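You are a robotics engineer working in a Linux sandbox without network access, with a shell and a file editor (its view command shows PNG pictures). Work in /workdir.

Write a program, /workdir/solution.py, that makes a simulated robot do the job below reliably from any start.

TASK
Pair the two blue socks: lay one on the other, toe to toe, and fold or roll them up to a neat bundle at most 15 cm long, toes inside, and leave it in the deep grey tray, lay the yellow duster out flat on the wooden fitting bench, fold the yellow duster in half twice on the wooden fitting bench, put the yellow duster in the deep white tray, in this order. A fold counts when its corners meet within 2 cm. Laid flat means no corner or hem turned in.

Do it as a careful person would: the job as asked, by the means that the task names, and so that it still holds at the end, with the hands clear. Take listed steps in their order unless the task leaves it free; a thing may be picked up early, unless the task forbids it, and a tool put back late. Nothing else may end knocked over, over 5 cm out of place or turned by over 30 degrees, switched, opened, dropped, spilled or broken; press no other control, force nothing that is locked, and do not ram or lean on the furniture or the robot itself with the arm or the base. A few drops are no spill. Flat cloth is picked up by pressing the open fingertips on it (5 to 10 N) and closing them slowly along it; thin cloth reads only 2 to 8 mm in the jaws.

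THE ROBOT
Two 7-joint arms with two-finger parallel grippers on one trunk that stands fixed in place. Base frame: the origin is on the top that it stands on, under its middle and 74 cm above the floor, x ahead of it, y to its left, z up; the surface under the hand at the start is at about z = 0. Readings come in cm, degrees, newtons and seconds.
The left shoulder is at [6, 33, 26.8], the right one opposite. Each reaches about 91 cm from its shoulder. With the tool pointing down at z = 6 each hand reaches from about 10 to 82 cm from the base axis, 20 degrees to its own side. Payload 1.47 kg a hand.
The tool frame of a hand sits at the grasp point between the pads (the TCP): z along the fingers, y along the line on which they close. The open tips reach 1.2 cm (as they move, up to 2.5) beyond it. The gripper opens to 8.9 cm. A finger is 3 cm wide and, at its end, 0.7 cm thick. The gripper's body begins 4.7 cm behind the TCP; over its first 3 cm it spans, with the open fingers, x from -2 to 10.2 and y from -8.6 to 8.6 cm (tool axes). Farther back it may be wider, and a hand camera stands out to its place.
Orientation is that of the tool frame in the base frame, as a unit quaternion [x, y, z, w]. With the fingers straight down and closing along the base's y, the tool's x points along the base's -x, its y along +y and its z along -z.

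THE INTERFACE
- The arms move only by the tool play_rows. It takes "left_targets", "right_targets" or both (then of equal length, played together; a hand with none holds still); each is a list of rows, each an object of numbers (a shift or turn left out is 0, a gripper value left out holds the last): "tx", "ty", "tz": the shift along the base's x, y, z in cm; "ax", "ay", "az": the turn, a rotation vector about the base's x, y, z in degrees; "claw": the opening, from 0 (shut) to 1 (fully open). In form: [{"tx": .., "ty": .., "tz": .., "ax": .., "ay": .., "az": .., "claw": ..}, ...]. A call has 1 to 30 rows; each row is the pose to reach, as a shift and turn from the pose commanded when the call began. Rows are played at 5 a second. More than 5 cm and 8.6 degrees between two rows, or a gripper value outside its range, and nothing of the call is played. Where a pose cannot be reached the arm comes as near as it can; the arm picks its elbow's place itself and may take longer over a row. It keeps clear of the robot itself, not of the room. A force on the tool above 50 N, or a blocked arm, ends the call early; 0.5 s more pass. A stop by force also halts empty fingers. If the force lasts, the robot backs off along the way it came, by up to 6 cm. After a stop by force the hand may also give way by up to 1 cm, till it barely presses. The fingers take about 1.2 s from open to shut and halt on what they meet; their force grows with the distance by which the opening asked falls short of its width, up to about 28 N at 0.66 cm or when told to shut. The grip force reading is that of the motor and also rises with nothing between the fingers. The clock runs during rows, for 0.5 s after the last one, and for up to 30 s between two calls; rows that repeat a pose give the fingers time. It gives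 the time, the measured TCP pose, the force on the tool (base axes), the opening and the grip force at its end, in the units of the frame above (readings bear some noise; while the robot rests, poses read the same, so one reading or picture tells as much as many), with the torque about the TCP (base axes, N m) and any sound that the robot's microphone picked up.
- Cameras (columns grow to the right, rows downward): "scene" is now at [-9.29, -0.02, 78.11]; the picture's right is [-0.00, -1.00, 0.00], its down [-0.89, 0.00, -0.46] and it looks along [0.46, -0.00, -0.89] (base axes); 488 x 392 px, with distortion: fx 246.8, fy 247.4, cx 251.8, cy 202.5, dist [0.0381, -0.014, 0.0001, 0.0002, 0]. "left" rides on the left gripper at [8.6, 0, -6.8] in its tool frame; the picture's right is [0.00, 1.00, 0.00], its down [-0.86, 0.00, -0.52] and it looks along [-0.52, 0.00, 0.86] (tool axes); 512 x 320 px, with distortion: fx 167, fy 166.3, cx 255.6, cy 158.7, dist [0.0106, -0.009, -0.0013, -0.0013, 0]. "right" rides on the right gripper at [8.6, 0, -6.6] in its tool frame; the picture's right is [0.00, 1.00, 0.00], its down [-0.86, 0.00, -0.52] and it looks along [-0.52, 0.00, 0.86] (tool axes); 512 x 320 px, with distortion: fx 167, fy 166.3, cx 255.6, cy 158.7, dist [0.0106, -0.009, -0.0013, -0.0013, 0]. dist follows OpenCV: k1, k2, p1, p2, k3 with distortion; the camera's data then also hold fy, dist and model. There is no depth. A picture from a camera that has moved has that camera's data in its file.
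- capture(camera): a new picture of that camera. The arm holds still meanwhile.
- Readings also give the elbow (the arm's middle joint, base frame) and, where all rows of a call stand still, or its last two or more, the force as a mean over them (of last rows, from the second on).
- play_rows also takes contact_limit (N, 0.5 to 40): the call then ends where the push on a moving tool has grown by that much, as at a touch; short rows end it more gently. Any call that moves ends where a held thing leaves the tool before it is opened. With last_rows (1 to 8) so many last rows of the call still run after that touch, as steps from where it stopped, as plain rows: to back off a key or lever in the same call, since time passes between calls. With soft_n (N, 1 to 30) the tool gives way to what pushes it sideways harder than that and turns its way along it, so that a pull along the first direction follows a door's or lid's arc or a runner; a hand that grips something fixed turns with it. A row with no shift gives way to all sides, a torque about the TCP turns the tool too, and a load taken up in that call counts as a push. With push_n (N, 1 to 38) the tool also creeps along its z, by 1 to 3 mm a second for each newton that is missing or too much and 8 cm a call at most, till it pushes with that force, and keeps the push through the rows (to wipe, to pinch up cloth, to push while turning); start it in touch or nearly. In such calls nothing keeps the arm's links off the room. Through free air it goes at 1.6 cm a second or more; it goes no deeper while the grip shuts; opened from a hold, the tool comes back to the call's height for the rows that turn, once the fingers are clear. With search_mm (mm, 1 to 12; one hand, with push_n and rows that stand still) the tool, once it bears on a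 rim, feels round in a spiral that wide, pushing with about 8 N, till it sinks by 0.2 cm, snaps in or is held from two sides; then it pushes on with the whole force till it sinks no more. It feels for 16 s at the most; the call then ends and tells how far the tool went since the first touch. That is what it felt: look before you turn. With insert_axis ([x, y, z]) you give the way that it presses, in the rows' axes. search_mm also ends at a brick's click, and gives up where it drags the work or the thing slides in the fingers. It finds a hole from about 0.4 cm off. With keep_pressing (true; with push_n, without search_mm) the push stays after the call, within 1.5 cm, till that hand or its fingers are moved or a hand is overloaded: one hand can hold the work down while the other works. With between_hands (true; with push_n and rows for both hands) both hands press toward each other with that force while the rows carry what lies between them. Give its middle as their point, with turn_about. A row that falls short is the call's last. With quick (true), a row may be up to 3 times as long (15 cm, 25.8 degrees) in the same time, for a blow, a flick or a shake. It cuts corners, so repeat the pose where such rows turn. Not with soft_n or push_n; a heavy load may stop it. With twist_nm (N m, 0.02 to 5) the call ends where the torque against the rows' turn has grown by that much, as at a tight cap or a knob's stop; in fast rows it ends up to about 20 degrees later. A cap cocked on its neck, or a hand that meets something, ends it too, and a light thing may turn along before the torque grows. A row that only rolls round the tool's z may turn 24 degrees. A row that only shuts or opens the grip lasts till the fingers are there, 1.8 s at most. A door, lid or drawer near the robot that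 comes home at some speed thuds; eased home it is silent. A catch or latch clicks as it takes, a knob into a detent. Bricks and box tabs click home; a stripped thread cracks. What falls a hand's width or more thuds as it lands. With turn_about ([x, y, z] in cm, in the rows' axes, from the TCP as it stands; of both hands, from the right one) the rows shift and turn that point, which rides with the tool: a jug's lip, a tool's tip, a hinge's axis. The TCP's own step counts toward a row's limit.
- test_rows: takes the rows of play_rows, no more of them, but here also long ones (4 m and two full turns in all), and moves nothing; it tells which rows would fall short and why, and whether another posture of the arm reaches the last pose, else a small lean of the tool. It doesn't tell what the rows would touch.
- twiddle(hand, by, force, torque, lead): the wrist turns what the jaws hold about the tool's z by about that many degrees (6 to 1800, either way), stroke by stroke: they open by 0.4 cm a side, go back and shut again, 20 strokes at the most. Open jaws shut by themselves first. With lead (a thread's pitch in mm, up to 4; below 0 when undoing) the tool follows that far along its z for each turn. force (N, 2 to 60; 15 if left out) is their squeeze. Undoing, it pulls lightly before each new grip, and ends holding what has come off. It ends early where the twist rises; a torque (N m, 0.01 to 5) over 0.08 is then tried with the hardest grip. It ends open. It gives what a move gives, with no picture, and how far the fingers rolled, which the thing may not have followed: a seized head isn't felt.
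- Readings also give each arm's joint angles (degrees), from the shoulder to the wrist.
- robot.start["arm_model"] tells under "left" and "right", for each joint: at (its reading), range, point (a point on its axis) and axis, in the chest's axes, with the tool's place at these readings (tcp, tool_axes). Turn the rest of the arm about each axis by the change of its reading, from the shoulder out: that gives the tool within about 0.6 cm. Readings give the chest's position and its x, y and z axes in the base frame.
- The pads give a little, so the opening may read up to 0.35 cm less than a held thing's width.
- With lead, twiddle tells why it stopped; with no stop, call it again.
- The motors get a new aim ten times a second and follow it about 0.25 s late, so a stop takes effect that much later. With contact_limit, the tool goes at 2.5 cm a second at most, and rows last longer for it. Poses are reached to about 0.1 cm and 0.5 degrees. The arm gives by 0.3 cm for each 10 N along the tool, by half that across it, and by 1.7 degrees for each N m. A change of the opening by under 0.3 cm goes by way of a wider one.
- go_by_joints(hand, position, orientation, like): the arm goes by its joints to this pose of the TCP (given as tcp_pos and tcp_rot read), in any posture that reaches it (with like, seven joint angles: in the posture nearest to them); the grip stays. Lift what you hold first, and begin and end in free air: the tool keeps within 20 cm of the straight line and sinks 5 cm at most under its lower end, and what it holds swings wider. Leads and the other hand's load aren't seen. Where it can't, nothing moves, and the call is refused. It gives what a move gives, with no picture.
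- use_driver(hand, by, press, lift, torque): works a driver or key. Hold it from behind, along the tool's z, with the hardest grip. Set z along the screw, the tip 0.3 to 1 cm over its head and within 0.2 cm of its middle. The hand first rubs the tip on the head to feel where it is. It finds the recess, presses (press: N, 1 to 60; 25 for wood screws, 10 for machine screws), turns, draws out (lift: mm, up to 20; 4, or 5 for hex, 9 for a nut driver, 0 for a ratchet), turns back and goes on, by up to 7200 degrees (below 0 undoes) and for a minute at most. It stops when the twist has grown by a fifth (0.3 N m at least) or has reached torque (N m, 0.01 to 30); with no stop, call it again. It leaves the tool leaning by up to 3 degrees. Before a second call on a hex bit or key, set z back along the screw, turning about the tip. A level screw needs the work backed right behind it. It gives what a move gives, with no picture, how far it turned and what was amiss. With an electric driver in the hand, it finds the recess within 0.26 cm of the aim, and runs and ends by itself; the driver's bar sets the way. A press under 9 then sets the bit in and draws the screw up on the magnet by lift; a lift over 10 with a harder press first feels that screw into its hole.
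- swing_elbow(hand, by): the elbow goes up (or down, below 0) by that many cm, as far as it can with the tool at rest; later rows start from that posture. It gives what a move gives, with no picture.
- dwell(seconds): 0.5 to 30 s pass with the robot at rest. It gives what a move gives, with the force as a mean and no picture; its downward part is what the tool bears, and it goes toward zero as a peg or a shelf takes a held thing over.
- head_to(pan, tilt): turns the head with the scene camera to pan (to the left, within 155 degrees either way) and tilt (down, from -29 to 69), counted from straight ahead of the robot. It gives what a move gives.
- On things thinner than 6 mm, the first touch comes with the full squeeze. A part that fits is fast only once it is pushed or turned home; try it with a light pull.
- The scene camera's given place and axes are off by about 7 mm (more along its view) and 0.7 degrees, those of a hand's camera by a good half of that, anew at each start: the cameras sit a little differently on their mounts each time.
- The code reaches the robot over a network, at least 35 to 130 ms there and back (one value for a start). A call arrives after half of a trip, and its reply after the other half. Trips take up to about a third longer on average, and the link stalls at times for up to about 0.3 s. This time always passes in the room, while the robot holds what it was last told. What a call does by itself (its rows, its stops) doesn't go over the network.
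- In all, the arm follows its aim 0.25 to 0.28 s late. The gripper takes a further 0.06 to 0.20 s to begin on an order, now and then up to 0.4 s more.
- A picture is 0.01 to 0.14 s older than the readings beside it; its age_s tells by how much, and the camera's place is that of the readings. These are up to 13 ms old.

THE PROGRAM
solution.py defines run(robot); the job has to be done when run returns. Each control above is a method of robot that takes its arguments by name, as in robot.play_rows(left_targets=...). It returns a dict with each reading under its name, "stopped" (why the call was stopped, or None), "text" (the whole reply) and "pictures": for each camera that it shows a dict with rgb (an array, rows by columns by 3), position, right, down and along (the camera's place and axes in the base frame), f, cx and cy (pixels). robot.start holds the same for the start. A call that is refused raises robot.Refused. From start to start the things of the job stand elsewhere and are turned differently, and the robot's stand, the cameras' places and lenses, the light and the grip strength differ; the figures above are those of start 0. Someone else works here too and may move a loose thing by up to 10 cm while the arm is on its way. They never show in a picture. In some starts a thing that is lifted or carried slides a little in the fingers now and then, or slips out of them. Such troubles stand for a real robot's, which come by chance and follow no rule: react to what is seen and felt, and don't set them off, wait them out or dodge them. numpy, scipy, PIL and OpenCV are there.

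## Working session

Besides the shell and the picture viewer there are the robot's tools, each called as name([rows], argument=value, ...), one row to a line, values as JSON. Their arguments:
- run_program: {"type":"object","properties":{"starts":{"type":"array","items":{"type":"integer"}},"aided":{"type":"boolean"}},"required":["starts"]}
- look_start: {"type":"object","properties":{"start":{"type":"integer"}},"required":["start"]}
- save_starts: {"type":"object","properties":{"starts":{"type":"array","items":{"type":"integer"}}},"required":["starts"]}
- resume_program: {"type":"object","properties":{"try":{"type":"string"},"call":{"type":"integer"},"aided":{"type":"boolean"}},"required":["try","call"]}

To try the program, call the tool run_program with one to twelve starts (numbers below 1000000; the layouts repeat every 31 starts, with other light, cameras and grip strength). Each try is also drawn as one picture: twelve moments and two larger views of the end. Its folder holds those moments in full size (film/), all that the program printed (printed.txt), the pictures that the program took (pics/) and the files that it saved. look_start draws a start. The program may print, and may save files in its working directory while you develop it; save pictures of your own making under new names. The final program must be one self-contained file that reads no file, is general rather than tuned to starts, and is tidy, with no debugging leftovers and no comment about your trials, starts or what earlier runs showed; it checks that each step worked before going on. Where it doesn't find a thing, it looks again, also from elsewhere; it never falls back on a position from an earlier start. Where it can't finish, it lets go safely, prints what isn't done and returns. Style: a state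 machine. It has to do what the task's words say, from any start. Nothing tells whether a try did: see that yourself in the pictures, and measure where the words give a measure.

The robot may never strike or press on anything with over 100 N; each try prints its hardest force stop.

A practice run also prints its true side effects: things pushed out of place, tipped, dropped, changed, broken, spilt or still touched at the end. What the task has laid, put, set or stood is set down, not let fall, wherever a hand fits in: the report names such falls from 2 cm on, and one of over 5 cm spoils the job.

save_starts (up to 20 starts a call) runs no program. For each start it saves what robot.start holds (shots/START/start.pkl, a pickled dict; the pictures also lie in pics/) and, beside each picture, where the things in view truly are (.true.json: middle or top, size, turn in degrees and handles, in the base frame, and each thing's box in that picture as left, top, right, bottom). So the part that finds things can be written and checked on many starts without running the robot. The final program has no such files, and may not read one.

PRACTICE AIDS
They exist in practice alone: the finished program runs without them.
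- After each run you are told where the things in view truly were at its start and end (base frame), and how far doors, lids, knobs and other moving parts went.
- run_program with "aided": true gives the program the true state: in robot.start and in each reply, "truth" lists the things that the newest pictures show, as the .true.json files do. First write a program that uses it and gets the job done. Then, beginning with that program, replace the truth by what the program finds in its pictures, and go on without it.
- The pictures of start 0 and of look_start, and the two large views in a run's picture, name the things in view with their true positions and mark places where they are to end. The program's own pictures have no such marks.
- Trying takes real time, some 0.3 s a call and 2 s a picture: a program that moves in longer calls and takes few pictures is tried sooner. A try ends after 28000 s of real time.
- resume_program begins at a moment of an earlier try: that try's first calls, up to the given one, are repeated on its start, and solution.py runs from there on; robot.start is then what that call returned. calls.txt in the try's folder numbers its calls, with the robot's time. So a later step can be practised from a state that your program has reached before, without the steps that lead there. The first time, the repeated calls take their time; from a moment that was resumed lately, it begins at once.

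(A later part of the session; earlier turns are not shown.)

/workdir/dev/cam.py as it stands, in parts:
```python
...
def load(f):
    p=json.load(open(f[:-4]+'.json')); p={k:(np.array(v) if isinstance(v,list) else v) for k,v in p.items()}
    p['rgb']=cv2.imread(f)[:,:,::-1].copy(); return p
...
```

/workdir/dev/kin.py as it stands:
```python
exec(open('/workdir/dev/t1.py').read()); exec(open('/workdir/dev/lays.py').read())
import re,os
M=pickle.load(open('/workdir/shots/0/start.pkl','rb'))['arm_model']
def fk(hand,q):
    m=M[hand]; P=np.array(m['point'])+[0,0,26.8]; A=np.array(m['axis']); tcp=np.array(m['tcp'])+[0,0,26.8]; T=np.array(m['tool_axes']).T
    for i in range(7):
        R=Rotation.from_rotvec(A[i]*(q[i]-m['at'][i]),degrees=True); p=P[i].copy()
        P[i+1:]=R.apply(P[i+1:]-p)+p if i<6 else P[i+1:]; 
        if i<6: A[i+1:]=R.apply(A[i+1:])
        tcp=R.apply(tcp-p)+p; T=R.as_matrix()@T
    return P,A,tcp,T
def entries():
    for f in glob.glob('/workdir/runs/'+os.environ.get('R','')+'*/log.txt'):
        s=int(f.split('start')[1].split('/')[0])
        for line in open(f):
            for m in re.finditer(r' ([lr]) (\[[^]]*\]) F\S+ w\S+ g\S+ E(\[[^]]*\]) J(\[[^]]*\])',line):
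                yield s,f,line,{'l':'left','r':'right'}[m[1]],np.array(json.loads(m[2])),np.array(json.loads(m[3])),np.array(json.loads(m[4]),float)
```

```bash
cd /workdir; cat dev/t1.py dev/lays.py dev/t_swivel.py; cat dev/e19.py; cat dev/e16.py; cat dev/rep.py; python - <<'E'
import pickle,numpy as np
np.set_printoptions(precision=3,suppress=True)
M=pickle.load(open('/workdir/shots/0/start.pkl','rb'))['arm_model']
for h in M: print(h,M[h])
E
```

```text
import sys,json,glob; 
src=''.join(open(f).read() for f in sorted(glob.glob('/workdir/src/[a-y]_*.py'))); exec(src)
np.set_printoptions(precision=2,suppress=True,linewidth=160)
def loadv(f):
    p=json.load(open(f[:-4]+'.json')); p['rgb']=cv2.imread(f)[:,:,::-1].copy(); return View(p)
def top(view,centre,half=20,z=0.3,cell=0.1):
    g=Grid(centre,half,cell); c,seen=view.from_above(g,z); im=np.clip(c-4,0,255).astype(np.uint8)[::-1,::-1].copy()
    im[~seen[::-1,::-1]]//=2
    n=im.shape[0]-1
    px=lambda p:(int(round(n-(p[1]-g.origin[1])/cell)),int(round(n-(p[0]-g.origin[0])/cell)))
    return im,px
def tile(ims,cols,out='/workdir/view/a.png'):
    h=max(i.shape[0] for i in ims); w=max(i.shape[1] for i in ims)
    ims=[np.pad(i,((0,h-i.shape[0]),(0,w-i.shape[1]),(0,0))) for i in ims]
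    while len(ims)%cols: ims.append(np.zeros_like(ims[0]))
    cv2.imwrite(out,np.vstack([np.hstack(ims[i:i+cols]) for i in range(0,len(ims),cols)])[:,:,::-1])
def text(im,t,p=(3,12),c=(255,0,0)): cv2.putText(im,t,p,0,0.42,c,1,cv2.LINE_AA)
def show_duster(v,around,half=21,cell=0.1):
    sh=cloth_in(v,is_yellow,around)
    if not sh: return top(v,around,half,cell=cell)[0]
    s=sh[0]; im,px=top(v,s.box.centre,half,cell=cell)
    for c in s.corners():
        cv2.circle(im,px(c.xy),2,(255,0,0),-1); text(im,f'{c.quality():.2f} {c.angle:.0f}',(px(c.xy)[0]-30,px(c.xy)[1]-5),(0,0,160))
    text(im,f'{s.area:.0f} {s.whole}'); return im
import pickle
def pv(f):
    d=pickle.load(open(f,'rb')); v=View.__new__(View); v.__dict__.update(d); v.rgb=v.rgb.astype(np.float32); v.blocked=np.unpackbits(d['blocked'])[:v.rgb.shape[0]*v.rgb.shape[1]].reshape(v.rgb.shape[:2])>0; return v
def views(start,pat,run='*'):
    d=sorted(glob.glob(f'/workdir/runs/{run}_start{start}'))[-1]; return sorted(glob.glob(f'{d}/views/{pat}.pkl'))
def layout(s):
    th={}
    for k in [s]+[x for x in map(int,__import__('os').listdir('/workdir/shots')) if x%31==s and x!=s]:
      for c in('scene','left','right'):
        for t in json.load(open(f'/workdir/shots/{k}/pics/000_{c}.true.json'))['things']:
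            if 'bench' in t['name']: th['bench']=Box(np.array(t['top'][:2]),t['yaw'],np.array(t['size']))
            elif 'tray' in t['name']: th[t['name'].split()[1]]=Box(np.array(t.get('centre',t.get('top'))[:2]),t['yaw'],np.array([21.,20]) if 'white' in t['name'] else np.array([20.,19]))
            elif 'duster' in t['name']: th['duster']=t
    R=Room(th['bench']); R.trays={k:th[k] for k in('white','grey') if k in th}; R.duster=th['duster']; return R
def draw(R,cell=0.4):
    im=np.full((330,420,3),255,np.uint8); px=lambda p:np.round(np.stack([(100-p[...,1])/cell,(110-p[...,0])/cell],-1)).astype(np.int32)
    cv2.fillPoly(im,[px(R.bench.corners())],(235,215,180))
    for t in R.trays.values(): cv2.fillPoly(im,[px(t.corners())],(130,130,130))
    for f in(*SHOULDER.values(),np.zeros(2)): cv2.circle(im,tuple(px(f[:2])),int(6.5/cell),(0,0,0),-1)
    cv2.circle(im,tuple(px(np.array(R.duster['centre'][:2]))),int(9/cell),(230,190,0),1)
    return im,px
exec(open('/workdir/dev/kin.py').read())
def swivel(h,J):
    P,A,t,T=fk(h,J); a=direction(P[5]-P[0]); e=P[3]-P[0]; e=direction(e-a*(e@a)); up=direction(np.array([0,0,1.])-a*a[2]); lf=np.cross(up,a)
    return np.degrees(np.arctan2(e@lf,e@up))
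if __name__=='__main__':
  last={}; out=[]
  for s,f,line,h,tcp,E,J in entries():
    k=(f,h); w=swivel(h,J)
    if k in last and 'play_rows' in line and 'blocked' not in line:
        w0,t0,J0=last[k]
        if abs(w0)>12 and norm(tcp-t0)>6: out.append((f.split('/')[3],h[0],round(w0),round(w),int(line.split()[2]),(tcp-t0).round().astype(int).tolist(),J0[:5].astype(int).tolist(),J[:5].astype(int).tolist()))
    last[k]=(w,tcp,J)
  print(len(out))
  import random; random.seed(1)
  for o in sorted(random.sample(out,min(45,len(out))),key=lambda o:(o[1],o[2])): print(*o)
def until_flat(J,r,limit):
    state=J.inspect_duster
    for _ in range(26):
        if state==J.fold_in_half: return True
        if r.t>limit: return False
        try: state=state()
        except Setback: J.put_down(); state=J.inspect_duster
def look(J,tag):
    note(tag); J.shapes=J.find('duster'); return J.shapes[0]
def frame(J):
    sh=J.shapes[0]; v,u=(unit(wrap(sh.box.angle,heading(f),90.)) for f in J.folds); J.folds=[v,u]; return u,v
def now(J,r,h):
    live=r.live; J.arms.picture(h); c=true_corners(r)
    if not hasattr(J,'told'): J.told=1; log('LIVE',[t['own_corners'] for t in live or [] if 'duster' in t['name']] if isinstance(live,list) else live,c.tolist())
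    return c
def layers(J,r,order):
    u,v=frame(J); c=true_corners(r)[order]; e=c[1:,:2]-c[0,:2]
    return dict(m=round(float(norm(c[:,None,:2]-c[:,:2]).max()),1),u=(e@u).round(1).tolist(),v=(e@v).round(1).tolist(),z=c[:,2].tolist(),size=J.shapes[0].extent(u).round(1).tolist(),area=round(J.shapes[0].area))
def finger(J,xy,turns,leans=(np.zeros(2),)):
    opts=[]
    for h,t,l in product(HANDS,turns,leans):
        g=unwound(h,Pose(xy,0.,t,l)); opts.append((min(J.room.margin(h,g,alone=True),1)+3*min(J.room.off_rims(g,0.4),0.2)-norm(l)/100-abs(Arm(h,g).roll)/500-norm(J.arms.pose(h).xy-xy)/200-abs(J.arms.pose(h).turn-g.turn)/600,h,g))
    sc,h,g=best(opts)
    if sc<-1.2: log('NOFINGER',sc); return None,None
    A=J.arms; p=A.pose(h)
    if norm(p.xy-xy)<9 and abs(p.turn-g.turn)<100 and A.opening[h]==0.4: A.glide({h:[replace(g,z=max(p.z,4.))]})
    else: A.travel({h:g},{h:0.4})
    return h,g
def press(A,h,g,top,force=3.5):
    A.glide({h:[replace(g,z=top)]},3.); A.feel({h:replace(g,z=-0.3)},0.4,force)
    return round(Pose.of_tool(*A.measured(h),0.4).z,2),round(float(A.force(h)[2]),1)
def drag(J,r,tag,xy,by,u,v,order,top,force=3.5,z=None,extra=0.):
    note('drag'); A=J.arms; h,g=finger(J,xy,[heading(by)+90,heading(by)-90])
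    if not h: return
    c0=true_corners(r)
    if z is None: t=press(A,h,g,top,force); p=A.pose(h).shifted(up=-extra)
    else: p=replace(g,z=z); A.glide({h:[replace(g,z=5.),p]},1.5); t=z
    A.glide({h:[p,p.shifted(by),p.shifted(by)]},0.3); F=A.force(h).round(1).tolist(); A.glide({h:[p.shifted(by,1.),p.shifted(by,5.)]},1.5); c1=now(J,r,h); B=np.array([u,v]).T
    log('DRAG',tag,force,'touch',t,'F',F,'by',(by@B).round(1).tolist(),'moved',((c1-c0)[order,:2]@B).round(1).tolist())
def probes(J,r,order,insets,floor=0.):
    A=J.arms; note('probe'); u,v=frame(J)
    for name,a,b in (('u',u,v),('v',v,u)):
        c=true_corners(r)[order,:2]; edge=a*(c@a).max()+b*((c@b).max()-2.0)
        h,g=finger(J,edge-a*0.6,[heading(a)+90,heading(a)-90],[a*l for l in (0,10,20)])
        if not h: continue
        A.picture(h); out=[]
        for i in insets:
            p=replace(g,xy=edge-a*(i-0.9)); out.append((i,*press(A,h,p,2.8+floor))); A.glide({h:[replace(p,z=3.2+floor)]},1.5)
        c1=now(J,r,h)[order,:2]; log('PROBE',name,floor,norm(g.lean),((edge-c)@a).round(1).tolist(),out,((edge-c1)@a).round(1).tolist())
def nose(J,r,p,order):
    note('xfer'); A=J.arms; R=J.room; sh=J.shapes[0]; u,v=frame(J); d=-(u+v)/2**.5; tray=R.trays['white']
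    corner=u*(sh.end(u)@u)+v*(sh.end(v)@v); size=sh.extent(u); diag=size.sum()/2**.5; hanging=diag-p['bite']
    def path(place,way):
        return [replace(place,xy=place.xy+way*ahead,z=place.z+up,lean=place.lean+(way*p['lean']-place.lean)*k) for ahead,up,k in
                ((hanging-p['back'],hanging+4.5,1),(hanging-p['back'],hanging-2,1),(0.35*hanging,0.5*hanging,0.6),(0,0,0))]
    opts=[]
    for h,side in product(HANDS,(0,180)):
        g=unwound(h,Pose(corner+d*p['bite'],0.,heading(d)+side)); pick=path_score(R,h,g,[g.shifted(up=20)])+10*min(R.off_rims(g,8.8)-.3,0)-abs(Arm(h,g).roll)/300
        for k,fwd,lean in product(range(4),(0,0.7),(0,10,20)):
            way=unit(tray.angle+45+90*k); place=unwound(h,Pose(tray.centre+way*(fwd+p['bite']-diag/2),0.6+lean/40,heading(way)+side,-way*lean))
            m=R.margin(h,Pose.stacked([R.within_reach(h,q) for q in path(place,way)[:3]]+[place]),alone=True).min()
            opts.append((pick+3*min(m-.5,0)+5*min(R.off_rims(place,p['open'])-.3,0)-lean/30-fwd/3-abs(Arm(h,place).roll)/300,h,g,place,way))
    sc,h,g,place,way=best(opts); log('NOSE',p,round(float(sc),1),norm(place.lean),round(float(R.off_rims(place,p['open'])),1))
    if sc<-8: return False
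    g=J.reach_for('duster',sh,{h:g},8.8)[h]; A.glide({h:[replace(g,z=2.6)]},3.); A.feel({h:replace(g,z=-0.3)},0.4,3.5)
    z=Pose.of_tool(*A.measured(h),8.8).z; log('NOSEZ',round(z,2)); g=replace(g,z=max(min(z-0.3,0.15),0.1))
    A.run_jaws({h:[g]*2},None); ws=[*np.linspace(8.8,1.5,14),0,0,0]; A.run_jaws({h:[g]*len(ws)},ws); A.check_hold([h]); log('HELD',A.width(h)); A.picture(h)
    A.glide({h:[g.shifted(d*0.6,2.0),replace(g.shifted(d*0.3*hanging,hanging+3),lean=d*p['lean'])]},1.5)
    P=path(place,way); A.travel({h:P[0]}); A.picture(h); A.glide({h:P[:2]},1.2); A.picture(h); A.glide({h:P[2:]},1.2); A.picture(h)
    ws=[*np.linspace(1.2,p['open'],8)]; A.run_jaws({h:[place]*len(ws)},ws); A.picture(h)
    back=-place.axes()[2]; A.glide({h:[place.shifted(back[:2]*4,4.),replace(place.shifted(back[:2]*4,10.),lean=np.zeros(2))]},2.)
    J.places['duster']=tray; J.folds=[turned(f,heading(way)-heading(d)) for f in J.folds]
    look(J,'xlook'); log('TRAY1',layers(J,r,order))
    h,g=finger(J,place.xy+way*p['pat'],[heading(way),heading(way)+180],[-way*l for l in (0,10,20)])
    if h: log('PAT',press(A,h,g,5.5)); A.glide({h:[replace(g,z=8.)]},2.); look(J,'xlook'); log('TRAY2',layers(J,r,order))
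    return True
def main(r):
    Q=eval(open('/workdir/dev/plan.txt').read())[START%31]; PEEK[0]=False
    J=Job(r); R,J.places['duster']=known_room(); J.room=J.arms.room=R; J.find_tray=lambda n:R.trays[n]
    for h in HANDS: J.arms.straighten(h)
    if not until_flat(J,r,200): return
    flat=true_corners(r); J.fold_in_half(); sh=look(J,'inspect_duster1'); c=true_corners(r)
    v=unit(wrap(sh.box.angle,heading(J.folds[0]),90.)); u=unit(wrap(sh.box.angle,heading(J.second),90.))
    base,tops=np.argsort(norm((c-flat)[:,:2])).reshape(2,2); L4,L1=base[np.argsort(c[base,:2]@u)]; L3,L2=tops[np.argsort(c[tops,:2]@u)]; order=[L1,L2,L3,L4]
    state=lambda c:np.round([(c[a]-c[b])[:2]@w for a,b in((L2,L1),(L3,L4)) for w in(u,v)],1).tolist()
    log('HALF',state(c))
    for rnd in range(2):
        for a,b,s in ((L2,L1,1),(L3,L4,-1)):
            c=true_corners(r); err=(c[b]-c[a])[:2]+1.1*u+0.15*v
            if norm(err)>0.35: drag(J,r,f'half{s}',c[a,:2]-v*Q['inset']-s*u*(Q['inset']+0.5),err,u,v,[b,a],1.5,Q['force'])
    look(J,'inspect_duster1'); log('HALF',state(true_corners(r)))
    setvar({'HALVED':Q['fold']}); J.fold_in_quarter(); look(J,'inspect_duster2'); log('F2',layers(J,r,order))
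    probes(J,r,order,(0.8,1.3,1.8,2.3)); sh=look(J,'inspect_duster2'); log('F2b',layers(J,r,order)); u,v=frame(J)
    c=true_corners(r); top=[t for t in r.truth if 'duster' in t['name']][0]['top_z']
    for kind in Q['quarter']:
        c=true_corners(r); eu=((c[L1]+c[L2]-c[L3]-c[L4])[:2]@u)/2; ev=((c[L1]+c[L2]-c[L3]-c[L4])[:2]@v)/2; big=lambda e:np.sign(e+1e-6)*max(abs(e),0.7)
        if kind=='tube': drag(J,r,kind,sh.end(-u)+u*3.0+v*2.5,u*big(eu),u,v,order,0,z=Q['tubez'])
        if kind=='u': drag(J,r,kind,c[L4,:2]-3*u-3*v,u*big(eu),u,v,order,3.,Q['force'])
        if kind=='v': drag(J,r,kind,c[L4,:2]-3*u-3*v,v*big(ev),u,v,order,3.,Q['force'])
    look(J,'inspect_duster2'); log('F2c',layers(J,r,order))
    if nose(J,r,Q['nose'],order): probes(J,r,order,(1.2,1.7,2.2),0.4); look(J,'xlook'); log('TRAY3',layers(J,r,order))
def main(r):
    import json
    Q=eval(open('/workdir/dev/plan.txt').read())[START]
    setvar(Q.pop(0)); global FRESH_STARTS
    FRESH_STARTS=99
    for k in ATTEMPTS: ATTEMPTS[k]+=3
    quarters=[0]
    def force(J,nxt):
        if nxt==J.fold_in_quarter and Q and 'REDO1' in Q[0]:
            del Q[0]['REDO1']; log('FORCED restart from half'); J.hem=99; return J.inspect_duster
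        if nxt==J.fold_in_half and quarters[0]:
            if not Q or r.t>800: return None
            setvar(Q.pop(0)); quarters[0]=0
        if nxt==J.fold_in_quarter: quarters[0]=1
        if nxt==J.stow_duster and globals().get('REDO2'):
            globals()['REDO2']=0; log('FORCED restart from quarter'); J.hem=99; return J.inspect_duster
        if nxt is None and Q and r.t<680: return J.lift_out_duster
        if nxt and r.t>950 or (quarters[0] and not Q and nxt in(J.lift_out_duster,J.drag_duster,J.spread_duster)): return None
        return nxt
    FORCE[0]=force; real_run(r)
import sys,glob,json,re,numpy as np,os
# rep.py RUN [starts]: one block per start with the true measures at each inspection
run=sys.argv[1]; only=os.environ.get('ONLY','')
dirs=sorted(glob.glob(f'/workdir/runs/{run}_start*'),key=lambda d:int(d.split('start')[1]))
N=lambda v:np.linalg.norm(v,axis=-1)
for d in dirs:
    s=int(d.split('start')[1])
    if sys.argv[2:] and str(s) not in sys.argv[2:]: continue
    out=[]; blue=[]; yell=None; state=''; t=0
    for line in open(d+'/log.txt'):
        if line.startswith('=='): state=line[3:].strip()
        elif line.startswith('['):
            m=re.search(r' t([\d.]+)',line); t=m[1] if m else t
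            if 'capture' in line: blue=[]
        elif line.startswith('     T'):
            c=np.array(json.loads(line[12:line.index(' top')])); top,op=float(line.split()[-3]),float(line.split()[-1])
            if 'T blue' in line: blue.append((c,top))
            else: yell=(c,top,op)
        elif line.startswith('SEEN'):
            seen=eval(line[5:]); sz='+'.join(f'{a}:{b[0]}x{b[1]}'+(f'/{c}' if 'socks' in state and state[-1]>'2' else '') for a,b,c in seen)
            if 'socks' in state and len(blue)==2 and state[-1]!='0' and only!='d':
                a,b=blue[0][0][:,:2],blue[1][0][:,:2]
                if state[-1]=='1':
                    if blue[0][0][:,2].mean()>blue[1][0][:,2].mean(): lo=1
                    else: lo=0
                a,b=blue[lo][0][:,:2],blue[1-lo][0][:,:2]
                o=a[2:].mean(0); w=(a[2]-a[3])/N(a[2]-a[3]); l=np.array([-w[1],w[0]]); l*=np.sign(l@(a[0]+b[0]-2*o)) if state[-1]<'3' else np.sign(-l[0]*w[1]+l[1]*w[0])*hand
                if state[-1]=='1': hand=np.sign(-l[0]*w[1]+l[1]*w[0])
                f=lambda p:'(%.1f,%.1f)'%((p-o)@l,(p-o)@w)
                x=f'S{state[-1]} {sz}'
                if state[-1]=='1': x+=f' toe{f(b[0]-a[0]+o)} cuff{f(b[2:].mean(0))}'
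                else: x+=f' T{f(a[0])}{f(b[0])}'
                if state[-1]>'2': x+=f' H{f(a[1])}'
                out.append(x)
            elif 'duster' in state and yell and only!='s':
                c=yell[0][:,:2]; D=N(c[:,None]-c); k=state[-1]
                if k=='0': out.append(f'D0 {yell[2]}'+(f' {sz}' if yell[2]>.9 else ''))
                elif k=='1': out.append(f'D1 {sz} m'+','.join(f'{x:.1f}' for x in np.sort(D[np.triu_indices(4,1)])[:2]))
                else:
                    if k=='2': order=np.argsort(yell[0][:,2])
                    a=np.radians((ax[1]-ax[2]+45)%90-45+ax[2]); u=np.array([np.cos(a),np.sin(a)]); v=np.array([-u[1],u[0]]); v*=np.sign(v@(c.mean(0)-ax[0])); e=c[order[1:]]-c[order[0]]
                    out.append(f'D{k} {sz} m{D.max():.1f} u'+','.join(f'{x:.1f}' for x in e@u)+' v'+','.join(f'{x:.1f}' for x in e@v)+f' top{yell[1]}')
        elif line.startswith('VAR ') and line[4]=='{':
            v=eval(line[4:]); t_=[]
            for k,x in v.items():
                if only=='d' and k not in('HALVED','QUARTERED','REDO1','REDO2') or only=='s' and k in('HALVED','QUARTERED','REDO1','REDO2'): continue
                t_.append(k[:4]+':'+(','.join(f'{a[0]}{b}' for a,b in x.items() if a not in('wipe','height','jaws')) if isinstance(x,dict) else str(x)))
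            if t_ and not os.environ.get('NOVAR'): out.append('\n   '+' '.join(t_))
        elif line.startswith('FORCED') and only!='s': out.append('FORCED')
        elif line.startswith('AX'): ax=eval(line[3:])
        elif line.startswith('SETBACK'): out.append(f'!{state}: {line[8:70].strip()}')
        elif line.startswith('ROOM') and os.environ.get('ROOM'): out.append(line.strip().replace('np.float64',''))
        elif re.match(r'\w*Error',line): out.append(line.strip()[:90])
    print(s,f'(L{s%31},{t}s)',' | '.join(out))
left {'at': [-46.61, -28.38, 20.57, 129.15, 9.84, 77.86, 149.57], 'range': [[-175.0, 175.0], [-116.0, 118.0], [-175.0, 175.0], [-3.0, 181.0], [-175.0, 175.0], [-95.0, 178.0], [-175.0, 175.0]], 'point': [[6.0, 33.0, 0.0], [6.0, 33.0, 0.0], [-3.57, 22.88, 25.78], [0.74, 24.76, 28.12], [31.67, 41.39, 28.38], [31.67, 41.39, 28.38], [38.22, 45.23, 18.67]], 'axis': [[0.0, 0.0, -1.0], [-0.7267, 0.687, 0.0], [0.3265, 0.3454, -0.8798], [-0.468, 0.8678, 0.167], [-0.843, -0.4951, 0.2105], [-0.5065, 0.8623, -0.0001], [0.0001, 0.0002, 1.0]], 'slides': [False, False, False, False, False, False, False], 'tcp': [38.22, 45.23, 3.69], 'tool_axes': [[-1.0, -0.0001, 0.0001], [-0.0001, 1.0, -0.0002], [-0.0001, -0.0002, -1.0]]}
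right {'at': [33.2, 10.69, 8.64, 88.68, -1.62, 80.75, -138.04], 'range': [[-175.0, 175.0], [-116.0, 118.0], [-175.0, 175.0], [-3.0, 181.0], [-175.0, 175.0], [-95.0, 178.0], [-175.0, 175.0]], 'point': [[6.0, -33.0, 0.0], [6.0, -33.0, 0.0], [10.55, -30.02, 28.8], [14.38, -26.57, 27.83], [40.59, -3.3, 29.98], [40.59, -3.3, 29.98], [46.25, 1.78, 20.28]], 'axis': [[0.0, 0.0, 1.0], [-0.5476, 0.8368, 0.0], [0.1552, 0.1016, 0.9827], [-0.6649, 0.7464, 0.0279], [0.734, 0.6599, -0.1607], [-0.6686, 0.7436, 0.0], [0.0001, 0.0001, -1.0]], 'slides': [False, False, False, False, False, False, False], 'tcp': [46.25, 1.78, 5.3], 'tool_axes': [[-1.0, 0.0, -0.0001], [0.0, 1.0, 0.0001], [0.0001, 0.0001, -1.0]]}
```

```bash
cd /workdir; for d in runs/028_start{0,1,2,8,11}; do grep -B0 -E '^(==|CPU)' $d/log.txt | awk '/^==/{n=$2} /^CPU/{s[n]+=$2; t+=$2} END{for(k in s) printf "%s=%.0f ",k,s[k]; print "TOTAL",t}'; tail -3 $d/log.txt | cut -c1-100 | grep -o ' t[0-9.]*' | tail -1; done; ls shots | wc -l; cat dev/mkrooms.py
```

```text
fold_in_quarter=1 inspect_socks3=2 spread_duster=2 inspect_duster0=18 inspect_socks4=2 survey=5 inspect_duster1=1 draw_sock=0 inspect_duster2=2 fold_in_half=1 drag_duster=6 inspect_duster3=2 lift_out_duster=0 stow_socks=1 inspect_socks0=3 inspect_socks1=1 stow_duster=0 fold_heels=0 inspect_socks2=1 fold_toes=0 stack_socks=0 TOTAL 46.9
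fold_in_quarter=1 inspect_socks3=2 spread_duster=2 inspect_duster0=17 inspect_socks4=2 survey=6 inspect_duster1=3 draw_sock=0 inspect_duster2=2 fold_in_half=1 drag_duster=4 inspect_duster3=2 stow_socks=0 inspect_socks0=4 inspect_socks1=1 stow_duster=0 fold_heels=0 inspect_socks2=1 fold_toes=0 stack_socks=0 TOTAL 48.3
fold_in_quarter=1 inspect_socks3=2 spread_duster=1 inspect_duster0=13 inspect_socks4=2 survey=5 inspect_duster1=3 draw_sock=0 inspect_duster2=2 fold_in_half=1 drag_duster=2 stow_socks=0 inspect_socks0=4 inspect_socks1=1 stow_duster=0 fold_heels=0 inspect_socks2=1 fold_toes=0 stack_socks=0 TOTAL 37.9
 t
fold_in_quarter=1 inspect_socks3=2 spread_duster=1 inspect_duster0=14 inspect_socks4=2 survey=5 inspect_duster1=2 draw_sock=0 inspect_duster2=4 fold_in_half=1 drag_duster=4 inspect_duster3=2 lift_out_duster=1 stow_socks=0 inspect_socks0=4 inspect_socks1=2 stow_duster=1 fold_heels=0 inspect_socks2=1 fold_toes=0 stack_socks=0 TOTAL 46.2
 t
survey=5 draw_sock=0 inspect_socks0=3 inspect_socks1=1 fold_heels=0 inspect_socks2=1 fold_toes=0 stack_socks=0 TOTAL 10.8
 t
54
exec(open('/workdir/dev/kin.py').read())
out={}
for l in range(31):
    R=layout(l); b=lambda x:[x.centre.tolist(),float(x.angle),x.size.tolist()]
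    out[l]=dict(bench=b(R.bench),trays={k:b(t) for k,t in R.trays.items()},duster=R.duster['centre'][:2])
json.dump(out,open('/workdir/dev/rooms.json','w')); print({l:list(o['trays']) for l,o in out.items() if len(o['trays'])<2})
print(json.dumps([t for t in json.load(open('/workdir/shots/0/pics/000_scene.true.json'))['things'] if 'tray' in t['name'] or 'duster' in t['name']]))
```

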